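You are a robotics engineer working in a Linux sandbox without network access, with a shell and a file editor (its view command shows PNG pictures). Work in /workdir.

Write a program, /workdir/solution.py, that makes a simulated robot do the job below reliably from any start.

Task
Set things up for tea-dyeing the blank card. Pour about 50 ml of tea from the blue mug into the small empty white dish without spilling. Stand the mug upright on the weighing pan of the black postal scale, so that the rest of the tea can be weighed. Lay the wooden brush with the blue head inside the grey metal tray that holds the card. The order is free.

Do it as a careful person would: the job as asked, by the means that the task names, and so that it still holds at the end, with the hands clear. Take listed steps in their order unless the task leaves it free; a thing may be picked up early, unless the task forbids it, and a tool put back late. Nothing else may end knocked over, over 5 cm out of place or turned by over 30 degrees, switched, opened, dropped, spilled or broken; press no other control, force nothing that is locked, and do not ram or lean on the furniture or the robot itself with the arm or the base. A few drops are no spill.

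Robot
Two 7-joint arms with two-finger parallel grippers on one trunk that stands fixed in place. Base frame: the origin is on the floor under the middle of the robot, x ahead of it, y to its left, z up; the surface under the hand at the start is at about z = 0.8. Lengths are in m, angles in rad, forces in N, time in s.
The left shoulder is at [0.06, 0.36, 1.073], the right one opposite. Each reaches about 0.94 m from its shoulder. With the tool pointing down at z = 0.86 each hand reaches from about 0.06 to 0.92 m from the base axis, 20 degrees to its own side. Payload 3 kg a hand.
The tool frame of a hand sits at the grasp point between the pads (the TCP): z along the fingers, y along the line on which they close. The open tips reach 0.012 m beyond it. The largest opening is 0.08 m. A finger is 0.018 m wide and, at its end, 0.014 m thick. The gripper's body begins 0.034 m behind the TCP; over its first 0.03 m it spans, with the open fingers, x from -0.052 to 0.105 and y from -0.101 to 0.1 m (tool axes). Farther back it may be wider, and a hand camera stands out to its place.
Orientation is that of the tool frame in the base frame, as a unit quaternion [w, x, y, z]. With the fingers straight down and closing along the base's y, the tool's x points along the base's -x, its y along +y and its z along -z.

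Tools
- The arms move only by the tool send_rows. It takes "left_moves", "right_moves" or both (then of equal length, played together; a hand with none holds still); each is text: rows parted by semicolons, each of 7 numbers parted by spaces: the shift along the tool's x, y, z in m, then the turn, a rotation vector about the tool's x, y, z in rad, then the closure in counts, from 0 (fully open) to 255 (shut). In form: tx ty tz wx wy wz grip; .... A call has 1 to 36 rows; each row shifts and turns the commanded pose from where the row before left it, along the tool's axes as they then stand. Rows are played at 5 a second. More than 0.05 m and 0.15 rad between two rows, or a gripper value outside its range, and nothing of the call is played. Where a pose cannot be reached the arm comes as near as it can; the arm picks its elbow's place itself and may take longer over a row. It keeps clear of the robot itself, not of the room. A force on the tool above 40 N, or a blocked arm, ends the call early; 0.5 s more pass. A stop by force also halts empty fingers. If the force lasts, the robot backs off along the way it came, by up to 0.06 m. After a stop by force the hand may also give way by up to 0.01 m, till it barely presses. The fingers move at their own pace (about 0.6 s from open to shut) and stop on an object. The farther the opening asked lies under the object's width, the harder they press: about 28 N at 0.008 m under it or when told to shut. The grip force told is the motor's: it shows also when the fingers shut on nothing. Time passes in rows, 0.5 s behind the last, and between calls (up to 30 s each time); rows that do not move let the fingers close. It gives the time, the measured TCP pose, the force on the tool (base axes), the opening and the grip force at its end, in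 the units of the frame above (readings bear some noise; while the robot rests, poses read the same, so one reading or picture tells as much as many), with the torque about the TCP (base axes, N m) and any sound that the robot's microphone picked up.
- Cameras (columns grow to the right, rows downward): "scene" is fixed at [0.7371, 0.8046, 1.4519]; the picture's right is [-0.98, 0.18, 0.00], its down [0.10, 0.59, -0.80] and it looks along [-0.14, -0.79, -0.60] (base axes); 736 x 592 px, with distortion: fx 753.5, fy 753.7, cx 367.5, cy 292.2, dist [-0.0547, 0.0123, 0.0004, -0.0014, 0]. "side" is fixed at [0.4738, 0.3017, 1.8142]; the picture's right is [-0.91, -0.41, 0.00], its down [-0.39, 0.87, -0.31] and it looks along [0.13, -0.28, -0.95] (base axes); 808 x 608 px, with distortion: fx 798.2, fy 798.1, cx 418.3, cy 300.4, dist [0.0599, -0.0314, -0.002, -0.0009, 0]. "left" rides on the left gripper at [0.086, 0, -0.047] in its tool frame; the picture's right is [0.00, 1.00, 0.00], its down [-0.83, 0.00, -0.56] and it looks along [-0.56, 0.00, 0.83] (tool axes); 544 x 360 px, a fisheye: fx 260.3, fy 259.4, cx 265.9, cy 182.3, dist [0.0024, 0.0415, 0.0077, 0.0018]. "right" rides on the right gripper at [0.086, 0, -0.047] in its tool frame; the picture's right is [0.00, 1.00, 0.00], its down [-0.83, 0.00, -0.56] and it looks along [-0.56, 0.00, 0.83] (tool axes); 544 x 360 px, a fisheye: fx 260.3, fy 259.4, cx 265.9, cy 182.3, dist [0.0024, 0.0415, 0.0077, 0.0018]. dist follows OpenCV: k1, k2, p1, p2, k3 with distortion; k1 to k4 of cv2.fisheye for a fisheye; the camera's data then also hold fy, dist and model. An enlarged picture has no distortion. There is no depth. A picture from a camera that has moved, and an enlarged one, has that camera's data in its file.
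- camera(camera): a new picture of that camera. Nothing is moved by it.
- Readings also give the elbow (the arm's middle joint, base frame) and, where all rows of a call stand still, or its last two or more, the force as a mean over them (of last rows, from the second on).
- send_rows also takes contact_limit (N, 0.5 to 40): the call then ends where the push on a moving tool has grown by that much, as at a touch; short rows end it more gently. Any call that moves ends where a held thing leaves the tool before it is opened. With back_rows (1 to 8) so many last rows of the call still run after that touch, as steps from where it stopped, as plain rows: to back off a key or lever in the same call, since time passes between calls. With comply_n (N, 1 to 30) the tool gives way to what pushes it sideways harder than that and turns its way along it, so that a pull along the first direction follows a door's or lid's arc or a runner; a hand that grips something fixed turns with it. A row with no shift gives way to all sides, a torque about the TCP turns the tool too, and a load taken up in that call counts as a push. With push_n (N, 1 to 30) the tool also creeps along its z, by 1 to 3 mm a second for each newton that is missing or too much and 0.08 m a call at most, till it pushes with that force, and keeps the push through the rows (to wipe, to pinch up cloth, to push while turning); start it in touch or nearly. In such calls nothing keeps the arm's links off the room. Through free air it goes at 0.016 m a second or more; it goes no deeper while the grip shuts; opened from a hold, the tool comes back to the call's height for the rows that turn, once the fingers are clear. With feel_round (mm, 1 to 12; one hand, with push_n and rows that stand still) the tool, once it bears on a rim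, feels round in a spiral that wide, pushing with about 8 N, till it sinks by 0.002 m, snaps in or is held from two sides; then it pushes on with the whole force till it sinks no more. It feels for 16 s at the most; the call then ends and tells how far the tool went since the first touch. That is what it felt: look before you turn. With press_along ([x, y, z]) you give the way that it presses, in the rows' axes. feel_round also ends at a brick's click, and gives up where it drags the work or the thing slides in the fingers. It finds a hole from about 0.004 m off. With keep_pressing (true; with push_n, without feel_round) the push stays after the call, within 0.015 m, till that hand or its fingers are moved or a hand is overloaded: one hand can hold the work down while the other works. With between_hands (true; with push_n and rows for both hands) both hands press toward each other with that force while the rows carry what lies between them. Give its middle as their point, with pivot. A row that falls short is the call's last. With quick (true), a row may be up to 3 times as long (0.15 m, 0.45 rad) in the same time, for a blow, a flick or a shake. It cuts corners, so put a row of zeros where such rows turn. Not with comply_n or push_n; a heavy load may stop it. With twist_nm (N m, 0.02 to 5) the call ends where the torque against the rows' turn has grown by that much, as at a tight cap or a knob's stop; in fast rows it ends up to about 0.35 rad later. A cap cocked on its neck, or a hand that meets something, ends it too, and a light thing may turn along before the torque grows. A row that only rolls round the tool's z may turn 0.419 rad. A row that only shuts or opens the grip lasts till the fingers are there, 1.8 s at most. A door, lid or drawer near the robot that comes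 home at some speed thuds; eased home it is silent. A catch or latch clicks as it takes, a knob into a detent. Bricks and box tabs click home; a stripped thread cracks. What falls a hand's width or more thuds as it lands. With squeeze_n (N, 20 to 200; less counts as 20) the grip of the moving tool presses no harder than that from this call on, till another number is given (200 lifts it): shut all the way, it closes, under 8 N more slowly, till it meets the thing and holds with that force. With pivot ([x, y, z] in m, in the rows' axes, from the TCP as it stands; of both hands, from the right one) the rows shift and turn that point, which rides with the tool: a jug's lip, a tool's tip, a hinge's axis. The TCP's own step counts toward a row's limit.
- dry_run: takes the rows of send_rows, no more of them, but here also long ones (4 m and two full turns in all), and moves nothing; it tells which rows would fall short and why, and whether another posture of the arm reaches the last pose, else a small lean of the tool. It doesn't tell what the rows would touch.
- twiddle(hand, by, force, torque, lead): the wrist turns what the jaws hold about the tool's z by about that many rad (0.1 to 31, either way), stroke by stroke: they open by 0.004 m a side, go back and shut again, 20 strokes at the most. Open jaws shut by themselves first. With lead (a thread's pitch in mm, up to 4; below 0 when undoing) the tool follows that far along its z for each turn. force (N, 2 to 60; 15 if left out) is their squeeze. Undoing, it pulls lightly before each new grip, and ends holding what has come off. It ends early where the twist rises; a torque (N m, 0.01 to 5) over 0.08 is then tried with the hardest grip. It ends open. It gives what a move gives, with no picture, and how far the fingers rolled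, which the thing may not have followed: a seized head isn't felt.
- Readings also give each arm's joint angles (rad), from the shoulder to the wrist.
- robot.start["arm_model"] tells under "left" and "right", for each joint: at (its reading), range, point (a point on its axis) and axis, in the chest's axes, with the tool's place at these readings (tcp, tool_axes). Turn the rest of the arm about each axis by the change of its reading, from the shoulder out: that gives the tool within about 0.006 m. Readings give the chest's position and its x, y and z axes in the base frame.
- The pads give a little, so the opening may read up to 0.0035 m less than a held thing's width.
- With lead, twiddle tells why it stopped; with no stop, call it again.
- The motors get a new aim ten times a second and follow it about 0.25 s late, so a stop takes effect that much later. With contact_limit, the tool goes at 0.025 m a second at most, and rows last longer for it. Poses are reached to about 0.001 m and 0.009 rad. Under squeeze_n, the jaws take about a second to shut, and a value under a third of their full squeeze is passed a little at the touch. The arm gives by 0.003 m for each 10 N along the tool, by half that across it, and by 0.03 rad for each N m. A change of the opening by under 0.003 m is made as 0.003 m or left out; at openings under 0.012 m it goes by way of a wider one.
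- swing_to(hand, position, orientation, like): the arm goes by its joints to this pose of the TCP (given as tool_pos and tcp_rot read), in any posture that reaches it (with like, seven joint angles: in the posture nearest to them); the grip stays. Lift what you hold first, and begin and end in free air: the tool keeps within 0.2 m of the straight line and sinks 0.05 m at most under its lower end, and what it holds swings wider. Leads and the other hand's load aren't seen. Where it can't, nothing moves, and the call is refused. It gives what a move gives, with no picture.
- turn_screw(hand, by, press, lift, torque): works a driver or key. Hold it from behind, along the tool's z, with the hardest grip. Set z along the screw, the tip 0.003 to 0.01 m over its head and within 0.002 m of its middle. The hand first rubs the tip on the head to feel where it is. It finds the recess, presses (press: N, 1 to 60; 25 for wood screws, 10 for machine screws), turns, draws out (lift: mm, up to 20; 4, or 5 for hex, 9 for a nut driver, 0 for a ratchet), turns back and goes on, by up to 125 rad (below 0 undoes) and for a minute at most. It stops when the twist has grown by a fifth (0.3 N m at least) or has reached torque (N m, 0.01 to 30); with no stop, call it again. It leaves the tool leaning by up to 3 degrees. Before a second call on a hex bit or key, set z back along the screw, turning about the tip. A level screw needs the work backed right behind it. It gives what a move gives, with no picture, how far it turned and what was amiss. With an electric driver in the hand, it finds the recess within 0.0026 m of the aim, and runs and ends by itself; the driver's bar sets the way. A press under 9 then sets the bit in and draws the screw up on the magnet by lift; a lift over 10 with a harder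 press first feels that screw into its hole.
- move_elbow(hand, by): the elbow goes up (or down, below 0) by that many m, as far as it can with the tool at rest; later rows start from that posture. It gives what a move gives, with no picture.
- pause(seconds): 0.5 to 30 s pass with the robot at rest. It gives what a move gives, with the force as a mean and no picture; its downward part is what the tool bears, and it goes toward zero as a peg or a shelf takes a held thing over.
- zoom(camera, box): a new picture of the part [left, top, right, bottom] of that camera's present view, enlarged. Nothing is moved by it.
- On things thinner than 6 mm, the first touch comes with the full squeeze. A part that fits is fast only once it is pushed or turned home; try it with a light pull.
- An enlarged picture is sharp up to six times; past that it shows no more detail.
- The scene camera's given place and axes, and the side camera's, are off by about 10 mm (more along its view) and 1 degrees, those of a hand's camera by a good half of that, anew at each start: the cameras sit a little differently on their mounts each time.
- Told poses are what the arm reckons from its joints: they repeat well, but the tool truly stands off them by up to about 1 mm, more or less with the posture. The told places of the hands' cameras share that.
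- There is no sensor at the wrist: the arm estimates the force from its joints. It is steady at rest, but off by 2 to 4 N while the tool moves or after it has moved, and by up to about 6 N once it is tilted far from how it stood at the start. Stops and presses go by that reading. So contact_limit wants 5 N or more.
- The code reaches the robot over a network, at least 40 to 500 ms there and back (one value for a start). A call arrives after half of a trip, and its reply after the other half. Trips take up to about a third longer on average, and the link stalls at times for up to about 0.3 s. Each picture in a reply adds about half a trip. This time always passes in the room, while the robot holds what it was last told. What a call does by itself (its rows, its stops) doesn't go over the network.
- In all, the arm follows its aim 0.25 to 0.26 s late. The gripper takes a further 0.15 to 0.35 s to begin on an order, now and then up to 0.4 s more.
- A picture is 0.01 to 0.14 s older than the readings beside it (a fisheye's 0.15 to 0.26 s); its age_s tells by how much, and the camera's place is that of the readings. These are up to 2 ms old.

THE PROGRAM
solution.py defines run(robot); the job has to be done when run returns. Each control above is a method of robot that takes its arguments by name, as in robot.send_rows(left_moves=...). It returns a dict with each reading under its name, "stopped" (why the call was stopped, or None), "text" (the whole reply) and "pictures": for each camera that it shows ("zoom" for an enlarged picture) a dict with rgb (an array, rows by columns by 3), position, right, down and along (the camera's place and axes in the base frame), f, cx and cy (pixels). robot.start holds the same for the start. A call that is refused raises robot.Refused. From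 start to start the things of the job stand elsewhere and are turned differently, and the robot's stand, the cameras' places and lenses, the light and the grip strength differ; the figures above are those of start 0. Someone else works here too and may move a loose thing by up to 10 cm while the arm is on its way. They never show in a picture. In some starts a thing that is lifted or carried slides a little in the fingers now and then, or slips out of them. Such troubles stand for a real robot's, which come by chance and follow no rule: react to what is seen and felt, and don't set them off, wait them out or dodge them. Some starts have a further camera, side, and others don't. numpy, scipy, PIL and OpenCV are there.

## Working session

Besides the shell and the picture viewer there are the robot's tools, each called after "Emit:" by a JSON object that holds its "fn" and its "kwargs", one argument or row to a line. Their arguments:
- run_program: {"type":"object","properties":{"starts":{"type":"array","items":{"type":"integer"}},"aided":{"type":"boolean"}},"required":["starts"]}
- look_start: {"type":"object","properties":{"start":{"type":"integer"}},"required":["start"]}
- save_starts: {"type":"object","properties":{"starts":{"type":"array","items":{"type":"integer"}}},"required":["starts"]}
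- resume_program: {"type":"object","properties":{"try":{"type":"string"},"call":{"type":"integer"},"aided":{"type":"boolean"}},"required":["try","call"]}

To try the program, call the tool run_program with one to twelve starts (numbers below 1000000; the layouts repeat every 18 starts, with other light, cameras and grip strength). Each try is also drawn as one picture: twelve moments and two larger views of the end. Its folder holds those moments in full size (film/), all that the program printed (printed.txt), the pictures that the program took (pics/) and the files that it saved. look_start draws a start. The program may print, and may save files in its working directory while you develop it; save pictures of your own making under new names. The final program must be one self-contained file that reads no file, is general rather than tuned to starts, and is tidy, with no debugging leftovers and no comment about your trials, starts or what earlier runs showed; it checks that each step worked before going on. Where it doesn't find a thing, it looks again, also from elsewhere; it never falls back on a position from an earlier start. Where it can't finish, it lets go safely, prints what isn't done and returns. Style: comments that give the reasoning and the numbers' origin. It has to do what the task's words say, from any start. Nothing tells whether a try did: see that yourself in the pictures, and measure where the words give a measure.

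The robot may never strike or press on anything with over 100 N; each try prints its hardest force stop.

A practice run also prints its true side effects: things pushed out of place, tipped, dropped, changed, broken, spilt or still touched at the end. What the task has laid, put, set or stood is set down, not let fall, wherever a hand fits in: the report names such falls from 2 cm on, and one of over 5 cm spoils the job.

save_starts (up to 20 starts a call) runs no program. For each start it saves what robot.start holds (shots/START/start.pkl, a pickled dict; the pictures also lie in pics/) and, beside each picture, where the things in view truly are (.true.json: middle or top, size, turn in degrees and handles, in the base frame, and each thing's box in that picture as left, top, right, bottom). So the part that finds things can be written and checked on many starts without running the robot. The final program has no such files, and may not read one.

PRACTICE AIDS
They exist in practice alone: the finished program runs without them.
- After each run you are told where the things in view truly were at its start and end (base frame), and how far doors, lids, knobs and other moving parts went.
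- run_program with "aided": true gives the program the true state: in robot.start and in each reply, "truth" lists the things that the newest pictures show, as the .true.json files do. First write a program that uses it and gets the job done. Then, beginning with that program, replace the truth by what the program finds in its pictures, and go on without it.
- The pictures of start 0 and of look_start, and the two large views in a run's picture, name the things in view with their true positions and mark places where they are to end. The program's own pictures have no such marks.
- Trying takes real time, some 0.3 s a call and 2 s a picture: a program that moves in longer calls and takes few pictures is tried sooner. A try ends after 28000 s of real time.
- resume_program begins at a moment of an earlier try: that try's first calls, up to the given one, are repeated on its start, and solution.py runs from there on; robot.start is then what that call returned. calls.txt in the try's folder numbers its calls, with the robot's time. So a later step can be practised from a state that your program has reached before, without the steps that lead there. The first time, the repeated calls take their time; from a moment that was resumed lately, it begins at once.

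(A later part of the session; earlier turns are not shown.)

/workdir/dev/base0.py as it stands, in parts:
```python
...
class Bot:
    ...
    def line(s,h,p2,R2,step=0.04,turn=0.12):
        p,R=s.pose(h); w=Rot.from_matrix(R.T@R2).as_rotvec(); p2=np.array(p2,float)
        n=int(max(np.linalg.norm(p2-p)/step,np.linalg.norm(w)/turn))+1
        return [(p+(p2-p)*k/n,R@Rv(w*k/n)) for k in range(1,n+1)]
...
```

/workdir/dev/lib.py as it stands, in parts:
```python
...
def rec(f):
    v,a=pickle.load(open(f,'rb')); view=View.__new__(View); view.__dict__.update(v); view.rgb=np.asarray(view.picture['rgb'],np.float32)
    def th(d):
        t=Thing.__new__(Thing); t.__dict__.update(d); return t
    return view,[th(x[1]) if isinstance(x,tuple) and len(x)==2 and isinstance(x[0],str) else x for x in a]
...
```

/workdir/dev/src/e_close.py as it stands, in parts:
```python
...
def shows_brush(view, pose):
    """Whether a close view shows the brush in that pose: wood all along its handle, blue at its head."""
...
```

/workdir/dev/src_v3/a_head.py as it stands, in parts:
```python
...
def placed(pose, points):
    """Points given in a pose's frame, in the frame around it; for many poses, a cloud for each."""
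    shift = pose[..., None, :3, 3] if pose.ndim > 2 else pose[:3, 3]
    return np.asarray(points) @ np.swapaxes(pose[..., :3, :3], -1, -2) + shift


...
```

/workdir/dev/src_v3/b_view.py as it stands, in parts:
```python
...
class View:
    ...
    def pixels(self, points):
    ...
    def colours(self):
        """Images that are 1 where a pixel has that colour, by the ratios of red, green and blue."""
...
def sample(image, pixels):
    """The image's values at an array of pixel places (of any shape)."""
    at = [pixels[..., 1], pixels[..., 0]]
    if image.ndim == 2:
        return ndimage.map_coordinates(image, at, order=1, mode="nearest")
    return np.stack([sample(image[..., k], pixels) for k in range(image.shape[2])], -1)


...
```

View /workdir/dev/m.png

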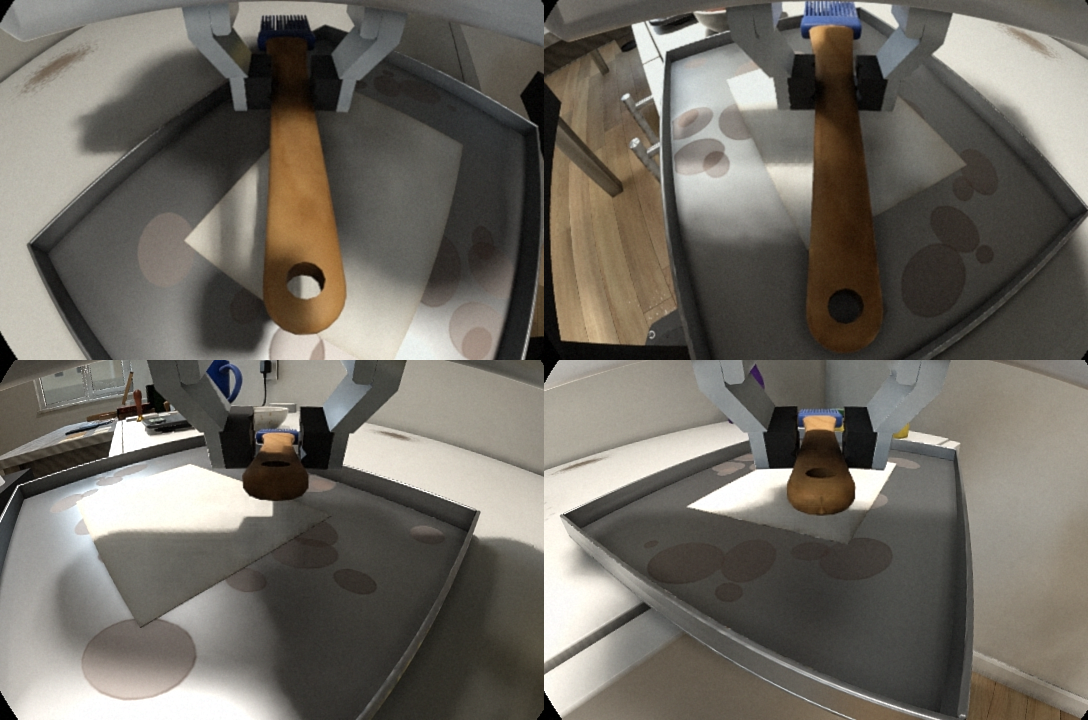

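```bash
cd /workdir/dev && ls ../runs/033_start7205 | grep -v rec; cat > t19.py <<'EOF'
from lib import *
ims=[]
for d in ('033_start7205','033_start7206','031_start5409','033_start7207'):
    f=sorted(glob.glob('/workdir/runs/'+d+'/rec*shows_brush.pkl'))[0]
    v,(pose,)=rec(f)
    G=np.stack(np.meshgrid(np.arange(-0.125,0.125,0.00025),np.arange(-0.025,0.025,0.00025),[0.0]),-1)[:,:,0]
    im=sample(v.rgb,v.pixels(placed(pose,G))).astype(np.uint8)[...,::-1].copy()
    w=sample(v.colours['wood'],v.pixels(placed(pose,G)))
    P(d,[round(float(w[:,k].sum()*0.25),1) for k in range(80,760,40)])
    for x in range(100,1000,100): cv2.line(im,(x,0),(x,12),(0,0,255),1)
    ims.append(im)
cv2.imwrite('m.png',np.vstack(ims))
P([round(-0.125+k*0.00025,3) for k in range(80,760,40)])
EOF
python3 t19.py
```

```text
calls.txt
display1.png
film
film.png
log.txt
pics
printed.txt
solution.py
033_start7205 [6.1, 10.3, 16.2, 15.9, 15.5, 15.6, 15.0, 14.7, 15.0, 14.6, 15.9, 17.2, 18.6, 20.6, 24.1, 0.0, 0.0]
033_start7206 [1.7, 10.6, 16.6, 16.2, 15.8, 15.3, 15.3, 15.3, 15.2, 14.7, 15.9, 16.7, 18.3, 20.7, 23.0, 5.0, 0.0]
031_start5409 [1.0, 10.8, 16.5, 16.3, 15.8, 15.3, 15.1, 15.5, 15.3, 15.6, 16.4, 17.2, 18.6, 20.1, 22.9, 21.7, 0.0]
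033_start7207 [0.0, 6.5, 14.7, 15.5, 15.0, 14.4, 14.5, 14.3, 14.3, 14.8, 15.1, 16.1, 17.4, 19.2, 21.1, 23.2, 0.0]
[-0.105, -0.095, -0.085, -0.075, -0.065, -0.055, -0.045, -0.035, -0.025, -0.015, -0.005, 0.005, 0.015, 0.025, 0.035, 0.045, 0.055]
```

View /workdir/dev/m.png

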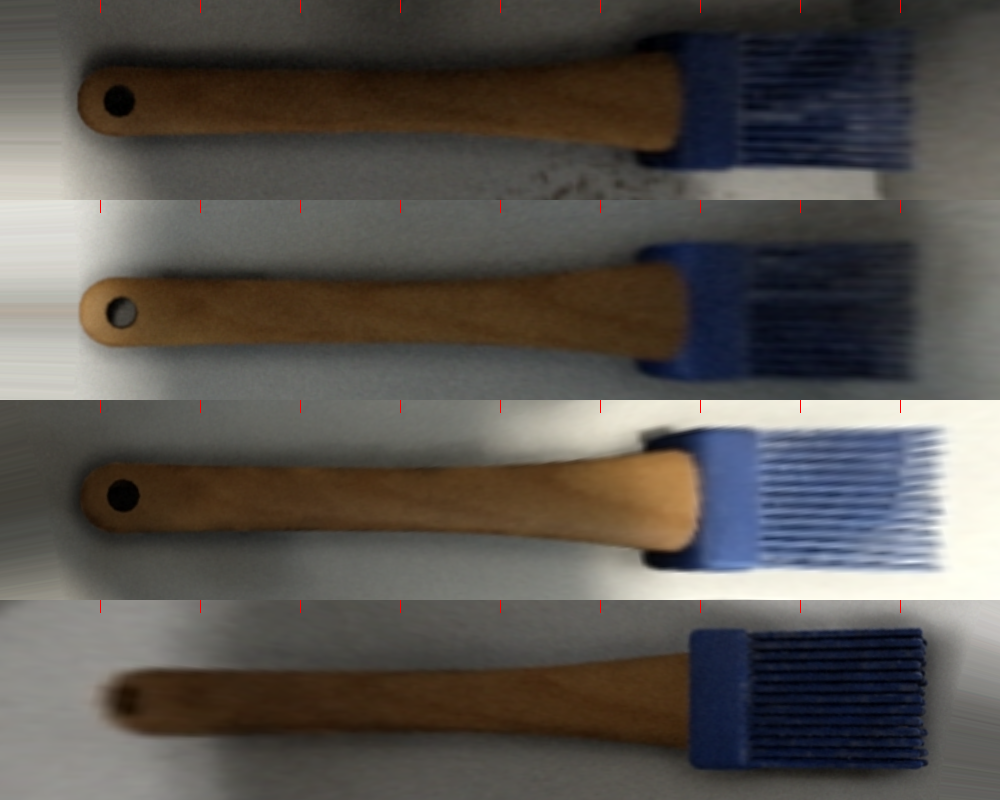

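```bash
cd /workdir/dev && cp -r src src_v4 && wc -l src/* && cat src/i_brush.py
```

```text
   64 src/a_head.py
  134 src/b_view.py
   65 src/c_cal.py
  333 src/d_find.py
  121 src/e_close.py
  159 src/f_arm.py
  284 src/g_room.py
  318 src/h_mug.py
  218 src/i_brush.py
   24 src/j_run.py
   37 src/z_dev.py
 1757 total
# ------------------------------------------------------------------ the brush

TRAY_FLOOR = 0.002
HANDLE_WIDTH = 0.02
# The brush in its own frame: origin on top of its middle, x toward the head.
BRUSH = np.vstack([box_points((-BRUSH_LENGTH / 2, -HANDLE_WIDTH / 2, -BRUSH_THICKNESS),
                              (BRUSH_LENGTH / 2 - BRUSH_HEAD, HANDLE_WIDTH / 2, 0.0), 0.03),
                   box_points((BRUSH_LENGTH / 2 - BRUSH_HEAD, -BRUSH_WIDTH / 2, -BRUSH_THICKNESS),
                              (BRUSH_LENGTH / 2, BRUSH_WIDTH / 2, 0.003), 0.03)])


class BrushJob:
    """Lays the brush in the tray, taking it by the handle and carrying it low."""

    def __init__(self, room):
        self.room = room
        self.arm = None

    def room_in_tray(self, lying):
        """The least distance from the brush to the outside of the tray's rim."""
        return -self.room.tray.beside(placed(lying, BRUSH)).max()

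    def laying_options(self, arm, held):
        """Ways to lay the brush, as (cost, arm, tool pose). Aslant, it has the most room all round."""
        tray, options, tool = self.room.tray, [], np.linalg.inv(held)
        middle = (*tray.place[:2], COUNTER_Z + TRAY_FLOOR + BRUSH_THICKNESS)
        for yaw in tray.yaw + np.radians([half + skew for half in (0, 180) for skew in (-35, -25, -12, 0, 12, 25, 35)]):
            lying = level_pose(middle, yaw)
            pose = lying @ tool
            cost = (penalty(self.room_in_tray(lying), 0.012, 0.024) + 0.3 * abs(tool_yaw(pose))
                    + penalty(np.radians(88) - abs(tool_yaw(pose)), 0.0, 0.3) + penalty(arm.spare_reach(pose), 0.01, 0.03))
            if np.isfinite(cost):
                cost += penalty(self.room.clearance(placed(pose, HAND), self.room.brush), 0.003, 0.015)
            options.append((cost, arm, [pose]))
        return options

    def plan_grasp(self):
        """The arm, its tool pose and opening, and the brush's pose in the tool once the fingers shut; or None.

        Where the wall or the reach forbids gripping square across the handle, the fingers come
        down a little askew and swing the brush into line as they shut.
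        """
        room, brush, options = self.room, self.room.brush, []
        in_tray = room.tray.beside(brush.place) < 0
        head = Thing(placed(brush.pose(), [(BRUSH_LENGTH - BRUSH_HEAD) / 2, 0, 0]), brush.yaw, (BRUSH_HEAD, BRUSH_WIDTH))
        for arm, flip, along, pitch in itertools.product(
                room.arms, (0.0, np.pi), (0.025, 0.005, -0.015, -0.04, -0.07), (0.0, 0.1, 0.2, 0.3, 0.4)):
            # The fingertips' lowest corner just clears the counter.
            tcp = (along, 0.0, 0.0125 * np.cos(pitch) + 0.009 * np.sin(pitch) - BRUSH_THICKNESS)
            laying = None
            for skew in np.radians([0, -10, 10, -20, 20]):
                grasp = brush.pose() @ tool_pose(tcp, flip + skew, pitch)
                cost = (level_distance(arm.pose[:3, 3], brush.place) + abs(skew) + 0.5 * pitch + 3 * abs(along + 0.01) + 0.1 * abs(tool_yaw(grasp))
                        + penalty(np.radians(88) - abs(tool_yaw(grasp)), 0.0, 0.3)
                        + penalty(arm.spare_reach(raised(grasp, 0.08)), 0.003, 0.02))
                if not np.isfinite(cost):
                    continue
                held = np.linalg.inv(tool_pose(tcp, flip, pitch))
                laying = laying or least_costly(self.laying_options(arm, held))
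                opening = 0.022 + (HANDLE_WIDTH + 0.018 * abs(np.sin(skew))) / np.cos(skew)
                fingers = placed(grasp, finger_points(opening))
                cost += laying[0] + penalty(room.clearance(placed(grasp, HAND), brush), 0.003, 0.02)
                cost += penalty(head.gaps(fingers).min(), 0.005, 0.008)
                if np.isfinite(cost) and not in_tray:
                    cost += penalty(room.clearance(fingers, brush), -0.002, 0.008)
                    cost += penalty(room.clearance(placed(grasp @ held, BRUSH), brush), 0.002, 0.01) if skew else 0.0
                options.append((cost, arm, [raised(grasp, 0.08), grasp, *laying[2]], opening, held))
        best = room.cheapest(options)
        if best is None:
            return None
        print("grasp", best[1].name, round(best[0], 2), np.round(best[2][1][:3, 3], 3), "yaw", round(np.degrees(tool_yaw(best[2][1]))), "pitch", round(np.arccos(min(1, -best[2][1][2, 2])), 2), round(best[3], 3))  #DEV
        return best[1], best[2][1], best[3], best[4]

    def plan_slide(self):
        """A shift that takes the brush to where a hand has room round it, and the arm and tool pose for that."""
        room, brush, options = self.room, self.room.brush, []
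        lying = placed(brush.pose(), BRUSH)
        square = tool_pose(brush.place, wrap(2 * brush.yaw) / 2, 0.0)
        hand = placed(square, np.vstack([HAND, finger_points(0.045)]))
        least = min(room.clearance(lying, brush), 0.006) - 0.002

        def worth(shift):
            way = room.clearance(lying + np.linspace(0, shift, 6)[:, None], brush).min()
            on_top = lying[:, 0].min() + shift[0] > room.wall - COUNTER_DEPTH + 0.03
            return way > least and on_top, min(room.clearance(hand + shift, brush), 0.015) - 0.1 * np.linalg.norm(shift)

        shift = max((far * heading(angle) for far in (0.03, 0.06, 0.09) for angle in np.radians(np.arange(0, 360, 20))),
                    key=worth)
        # The fingers slip more easily on the head, but its side stands further off a wall.
        spots = {(along, 0.0, 0.0): 3 * abs(along) for along in (-0.07, -0.035, 0.0, 0.025)}
        spots.update({(0.052, aside, 0.003): 1.5 for aside in (-0.01, 0.01)})
        for arm, spot, yaw, pitch in itertools.product(room.arms, spots, np.radians(np.arange(-80, 81, 20)),
                                                       (0.1, 0.25, 0.4, 0.55)):
            # The fingertips bear with their lower edge, which is 0.009 m off the middle.
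            touch = tool_pose(placed(brush.pose(), spot), yaw, pitch) @ frame((-0.009, 0.0, -0.0125))
            poses = np.array([touch, frame(shift / 2) @ touch, frame(shift) @ touch])
            cost = (pitch + 0.2 * abs(yaw) + spots[spot] + penalty(arm.spare_reach(poses).min(), 0.005, 0.03)
                    + penalty(room.clearance(placed(poses, HAND), brush).min(), 0.001, 0.02))
            options.append((cost, arm, [raised(touch, 0.04), *poses]))
        best = room.cheapest(options) if worth(shift)[0] else None
        if best is None:
            raise Trouble("neither hand can take hold of the brush")
        print("slide", best[1].name, round(best[0], 2), np.round(shift, 3), np.round(best[2][1][:3, 3], 3), "yaw", round(np.degrees(tool_yaw(best[2][1]))), "pitch", round(np.arccos(min(1, -best[2][1][2, 2])), 2))  #DEV
        return shift, best[1], best[2][1]

    def slide_clear(self):
        """Draw the brush away from what hems it in, under the shut fingertips."""
        shift, arm, touch = self.plan_slide()
        arm.grip = SHUT
        if (self.room.travel(arm, raised(touch, 0.04)) and arm.go(raised(touch, 0.006), contact_limit=8.0)
                and arm.feel_down(0.011)):
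            # The arm's give makes about 5 N of 0.0015 m; the rubber pads then hold better than the counter.
            pressed = raised(arm.pose, -0.0015)
            arm.play([pressed] + glide(pressed, frame(shift) @ pressed, 0.04), contact_limit=15.0)
            print("slid", np.round(arm.pose[:3, 3] - touch[:3, 3], 4), arm.last[arm.name + "_wrist_force"])  #DEV
            self.room.brush.place += shift
        arm.go(raised(arm.pose, 0.05), speed=0.1)
        arm.set_grip(OPEN)

    def holding(self):
        return 0.007 < self.arm.width < 0.028

    def pick_up(self):
        """True once the brush is in the hand, a little above where it lay."""
        room = self.room
        nearest = min(room.arms, key=lambda one: level_distance(one.shoulder, room.brush.place))
        if room.find_again(nearest, "brush", 0.19) is None:
            return False
        plan = self.plan_grasp()
        if plan is None:
            self.slide_clear()
            return False
        arm, grasp, opening, held = plan
        self.arm, arm.grip = arm, grip_for(opening)
        if not room.travel(arm, raised(grasp, 0.04)):
            return False
        if not (shows_brush(arm.look(), room.brush.pose()) or "brush" in room.hard_to_see):
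            room.look_for_missed(arm, "brush", 0.19)
            return False
        # The handle is only 0.007 m thick, so the fingertips feel for the top that it lies on.
        if (arm.go(raised(grasp, 0.007), contact_limit=8.0) and arm.feel_down(0.014)
                and arm.pose[2, 3] < grasp[2, 3] + 0.005):
            print("touch", np.round(arm.pose[:3, 3] - grasp[:3, 3], 4), arm.last[arm.name + "_wrist_force"])  #DEV
            arm.go(raised(arm.pose, 0.001))
            arm.set_grip(SHUT)
            print("shut", arm.width)  #DEV
            if self.holding() and arm.go(raised(arm.pose, CARRY_GAP), speed=0.05) and self.holding():
                arm.take(arm.pose @ held, [BRUSH])
                room.brush = None
                return True
        arm.set_grip(grip_for(opening))
        arm.go(raised(grasp, 0.08))
        arm.set_grip(OPEN)
        return False

    def take_to_tray(self):
        """Carry the brush to over the tray. False if it has to be put down elsewhere first."""
        room, arm = self.room, self.arm
        best = room.cheapest(self.laying_options(arm, arm.held))
        if best is None or not room.carry(arm, best[2][0] @ arm.held, self.holding):
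            return False
        if still_there(arm.look(), room.tray) or "tray" in room.hard_to_see:
            return True
        self.let_go(room.tray)
        room.look_for_missed(arm, "tray", 0.27)
        return False

    def lay_down(self):
        """Feel for what lies under the brush, and let go."""
        room, arm = self.room, self.arm
        if self.holding():
            arm.feel_down(0.05)
        print("lay", np.round(arm.pose[:3, 3], 4), arm.width, arm.last[arm.name + "_wrist_force"])  #DEV
        lying, arm.held = arm.load_pose(), None
        room.brush = Thing((*lying[:2, 3], COUNTER_Z + BRUSH_THICKNESS), bearing(lying[:3, 0]), (BRUSH_LENGTH, BRUSH_WIDTH))
        # Off the card by a hair first, or the opening fingers would drag it.
        arm.go(raised(arm.pose, 0.001))
        arm.set_grip(grip_for(0.035))
        arm.go(raised(arm.pose, 0.06), speed=0.1)
        arm.set_grip(OPEN)

    def let_go(self, missed=None):
        if self.arm is not None and self.arm.held is not None:
            self.room.carry_aside(self.arm, self.holding, missed)
            self.lay_down()

    def look_into_tray(self):
        room = self.room
        view, brush = room.find_again(self.arm, "tray", 0.27), None
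        if view is not None:
            survey = Survey([view], room.brush)
            brush = find_brush(survey, room.on_counter(survey))
        if brush is None:
            room.survey("brush", "tray")
        else:
            room.brush = brush
        print("laid", np.round(room.brush.place, 4), round(np.degrees(room.brush.yaw)), round(self.room_in_tray(room.brush.pose()), 4))  #DEV

    def undone(self):
        """What is left to do, by what was last seen. The tray's rim is 0.002 m thick."""
        room = self.room
        laid = room.brush and room.tray and self.room_in_tray(room.brush.pose()) > 0.002
        return [] if laid else ["the brush is not in the tray"]

    def do(self):
        room = self.room
        if room.brush is None or room.tray is None:
            room.survey("brush", "tray")
        for _ in range(8):
            if self.arm is not None and room.tray.beside(room.brush.place) < 0:
                self.look_into_tray()
                if not self.undone():
                    return
            if self.pick_up() and self.take_to_tray():
                self.lay_down()
            self.let_go()
```

```bash
cd /workdir/dev && cat src/a_head.py src/b_view.py
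```

```text
"""Set things up for tea-dyeing: pour 50 ml of tea, weigh the mug, lay the brush in the tray."""
import functools
import itertools

import cv2
import numpy as np
from scipy import ndimage
from scipy.optimize import least_squares
from scipy.spatial.transform import Rotation

UP = np.array([0.0, 0.0, 1.0])


def turn(rotvec):
    return Rotation.from_rotvec(rotvec).as_matrix()


def heading(angle):
    """The level unit vector(s) at an angle from the base's x."""
    angle = np.asarray(angle, float)
    return np.stack([np.cos(angle), np.sin(angle), np.zeros_like(angle)], -1)


def wrap(angle):
    return (angle + np.pi) % (2 * np.pi) - np.pi


def unit(vectors):
    return vectors / np.maximum(np.linalg.norm(vectors, axis=-1, keepdims=True), 1e-12)


def frame(position, rotation=np.eye(3)):
    """A pose as a 4 by 4 matrix; many positions or rotations give many poses."""
    pose = np.zeros(np.broadcast_shapes(np.shape(position)[:-1], np.shape(rotation)[:-2]) + (4, 4))
    pose[..., :3, :3], pose[..., :3, 3], pose[..., 3, 3] = rotation, position, 1.0
    return pose


def level_pose(position, yaw):
    return frame(position, np.stack([heading(yaw), heading(yaw + np.pi / 2), 0 * heading(yaw) + UP], -1))


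def placed(pose, points):
    """Points given in a pose's frame, in the frame around it; for many poses, a cloud for each."""
    shift = pose[..., None, :3, 3] if pose.ndim > 2 else pose[:3, 3]
    return np.asarray(points) @ np.swapaxes(pose[..., :3, :3], -1, -2) + shift


def raised(pose, height):
    return frame(height * UP) @ pose


def bearing(vector):
    return np.arctan2(vector[1], vector[0])


def level_distance(first, second):
    return np.linalg.norm(np.subtract(first, second)[..., :2], axis=-1)


class Trouble(Exception):
    """A step that can't be finished."""


# ------------------------------------------------------------------ pictures

class View:
    """A camera's picture. `hiding` lists clouds of points that block the sight. For a hand's
    camera, `mount` is its shift and turn off its told place, and `opening` that of the fingers."""

    def __init__(self, picture, hiding=(), mount=np.zeros(6), opening=None):
        self.picture, self.hiding, self.mount, self.opening = picture, hiding, mount, opening
        self.rgb = np.asarray(picture["rgb"], np.float32)
        axes = np.array([picture["right"], picture["down"], picture["along"]], float).T
        axes = Rotation.from_matrix(axes).as_matrix()
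        self.position = np.array(picture["position"], float) + axes @ mount[:3]
        self.axes = axes @ turn(mount[3:])
        self.focal = np.array([picture["f"], picture.get("fy", picture["f"])], float)
        self.centre = np.array([picture["cx"], picture["cy"]], float)
        self.fisheye = picture.get("model") == "fisheye"

    def pixels(self, points):
        local = (np.asarray(points, float) - self.position) @ self.axes
        if self.fisheye:
            across = np.hypot(local[..., 0], local[..., 1]) + 1e-12
            angle = np.arctan2(across, local[..., 2])
            bent = angle * np.polyval([*self.picture["dist"][3::-1], 1.0], angle ** 2)
            flat = local[..., :2] * (bent / across)[..., None]
        else:
            flat = local[..., :2] / np.maximum(local[..., 2:], 1e-4)
        return flat * self.focal + self.centre

    def shows(self, pixels, margin=2):
        rows, columns = self.rgb.shape[:2]
        return ((pixels >= margin) & (pixels <= np.array([columns, rows]) - 1 - margin)).all(-1)

    def zoom(self, robot, camera, place, radius):
        """An enlarged picture of what lies within `radius` of a place; None if that is out of view."""
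        middle = self.pixels(place)
        half = self.focal[0] * radius / np.linalg.norm(place - self.position)
        box = np.clip([middle - half, middle + half], 0, self.rgb.shape[1::-1]).astype(int)
        if np.ptp(box, axis=0).min() < half:
            return None
        picture = robot.zoom(camera=camera, box=box.ravel().tolist())["pictures"]["zoom"]
        return View(picture, self.hiding, self.mount, self.opening)

    def shadow(self, clouds):
        """An image that is 1 where the convex hulls of these clouds of points cover it."""
        covered = np.zeros(self.rgb.shape[:2], np.float32)
        for points in clouds:
            corners = np.clip(np.rint(self.pixels(points)), -5000, 5000).astype(np.int32)
            cv2.fillConvexPoly(covered, cv2.convexHull(corners), 1.0)
        return covered

    def brightness(self):
        """Log brightness: a step in it means the same in shade and in full light."""
        return np.log(self.rgb.mean(-1) + 12.0)

    def balanced(self):
        """The picture with the light's colour cast taken out."""
        rgb = cv2.GaussianBlur(self.rgb, (0, 0), 0.6)
        logs = np.log(rgb + 8.0)
        level = logs.mean(-1)
        # The room is white and grey for the most part; burnt-out pixels no longer show the cast.
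        plain = (level > np.percentile(level, 40)) & (self.rgb.max(-1) < 250) & (np.ptp(logs, axis=-1) < 0.4)
        cast = np.median((logs - level[..., None])[plain], 0) if plain.any() else 0.0
        return np.exp(logs - cast) - 8.0

    def blueness(self):
        return self.balanced[..., 2] - self.balanced[..., 0]

    def colours(self):
        """Images that are 1 where a pixel has that colour, by the ratios of red, green and blue."""
        red, green, blue = np.moveaxis(np.log(self.balanced + 8.0), -1, 0)
        masks = {"blue": (blue - red > 0.33) & (green - red > 0.0) & (blue - green > 0.15),
                 "wood": (red - blue > 0.5) & (red - green > 0.15) & (green - blue > 0.2),
                 "purple": (blue - green > 0.35) & (red - green > 0.15),
                 "green": (green - red > 0.25) & (green - blue > 0.2),
                 "red": (red - green > 0.5) & (np.abs(green - blue) < 0.25)}
        return {name: mask.astype(np.float32) for name, mask in masks.items()}


def sample(image, pixels):
    """The image's values at an array of pixel places (of any shape)."""
    at = [pixels[..., 1], pixels[..., 0]]
    if image.ndim == 2:
        return ndimage.map_coordinates(image, at, order=1, mode="nearest")
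    return np.stack([sample(image[..., k], pixels) for k in range(image.shape[2])], -1)


def outline_in_picture(view, outline):
    """An outline is (points, tangents, outward). Gives its pixels and outward unit normals."""
    points, tangents, outward = outline
    pixels = view.pixels(points)
    along = unit(view.pixels(points + 1e-4 * tangents) - pixels)
    normals = np.stack([along[..., 1], -along[..., 0]], -1)
    side = ((view.pixels(points + 1e-4 * outward) - pixels) * normals).sum(-1)
    return pixels, normals * np.where(side < 0, -1.0, 1.0)[..., None]


def fit_outline(view, image, model, start, spread, reaches, floor, polarity=1):
    """Fit model(parameters) -> outline to the edges of an image.

    Each round looks `reach` pixels to either side of every outline point for the steepest step
    (rising outward with polarity 1, of either sign with 0) and solves for the parameters, which
    are held near `start` within `spread`. Gives them, and for each point whether it lies on a
    step of at least `floor` a pixel.
    """
    start, spread = np.array(start, float), np.array(spread, float)
    found = start.copy()
    for reach in reaches:
        pixels, normals = outline_in_picture(view, model(found))
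        offsets = np.arange(-reach - 1, reach + 1.01, 0.5)
        profile = sample(image, pixels[:, None] + offsets[:, None] * normals[:, None])
        slope = np.gradient(profile, 0.5, axis=1)
        slope = np.abs(slope) if polarity == 0 else polarity * slope
        slope = ndimage.gaussian_filter1d(slope, 1.0, axis=1, mode="nearest")
        best = slope[:, 1:-1].argmax(1) + 1
        before, peak, after = (slope[np.arange(len(best)), best + k] for k in (-1, 0, 1))
        fraction = np.clip(0.5 * (after - before) / np.maximum(2 * peak - before - after, 1e-9), -1, 1)
        edges = pixels + (offsets[best] + 0.5 * fraction)[:, None] * normals
        usable = (peak > floor) & view.shows(edges)

        def misfit(scaled):
            return ((view.pixels(model(start + scaled * spread)[0]) - edges) * normals).sum(-1)

        def residuals(scaled, width=max(0.5, reach / 4)):
            # Cauchy weighting of the edges alone: stray edges count little, the prior in full.
            off = misfit(scaled)[usable]
            return np.r_[np.sign(off) * 2 * width * np.sqrt(np.log1p((off / width) ** 2)), scaled]

        scaled = least_squares(residuals, (found - start) / spread, max_nfev=15).x
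        found = start + scaled * spread
    return found, usable & (np.abs(misfit(scaled)) < max(1.0, reaches[-1] / 2))
```

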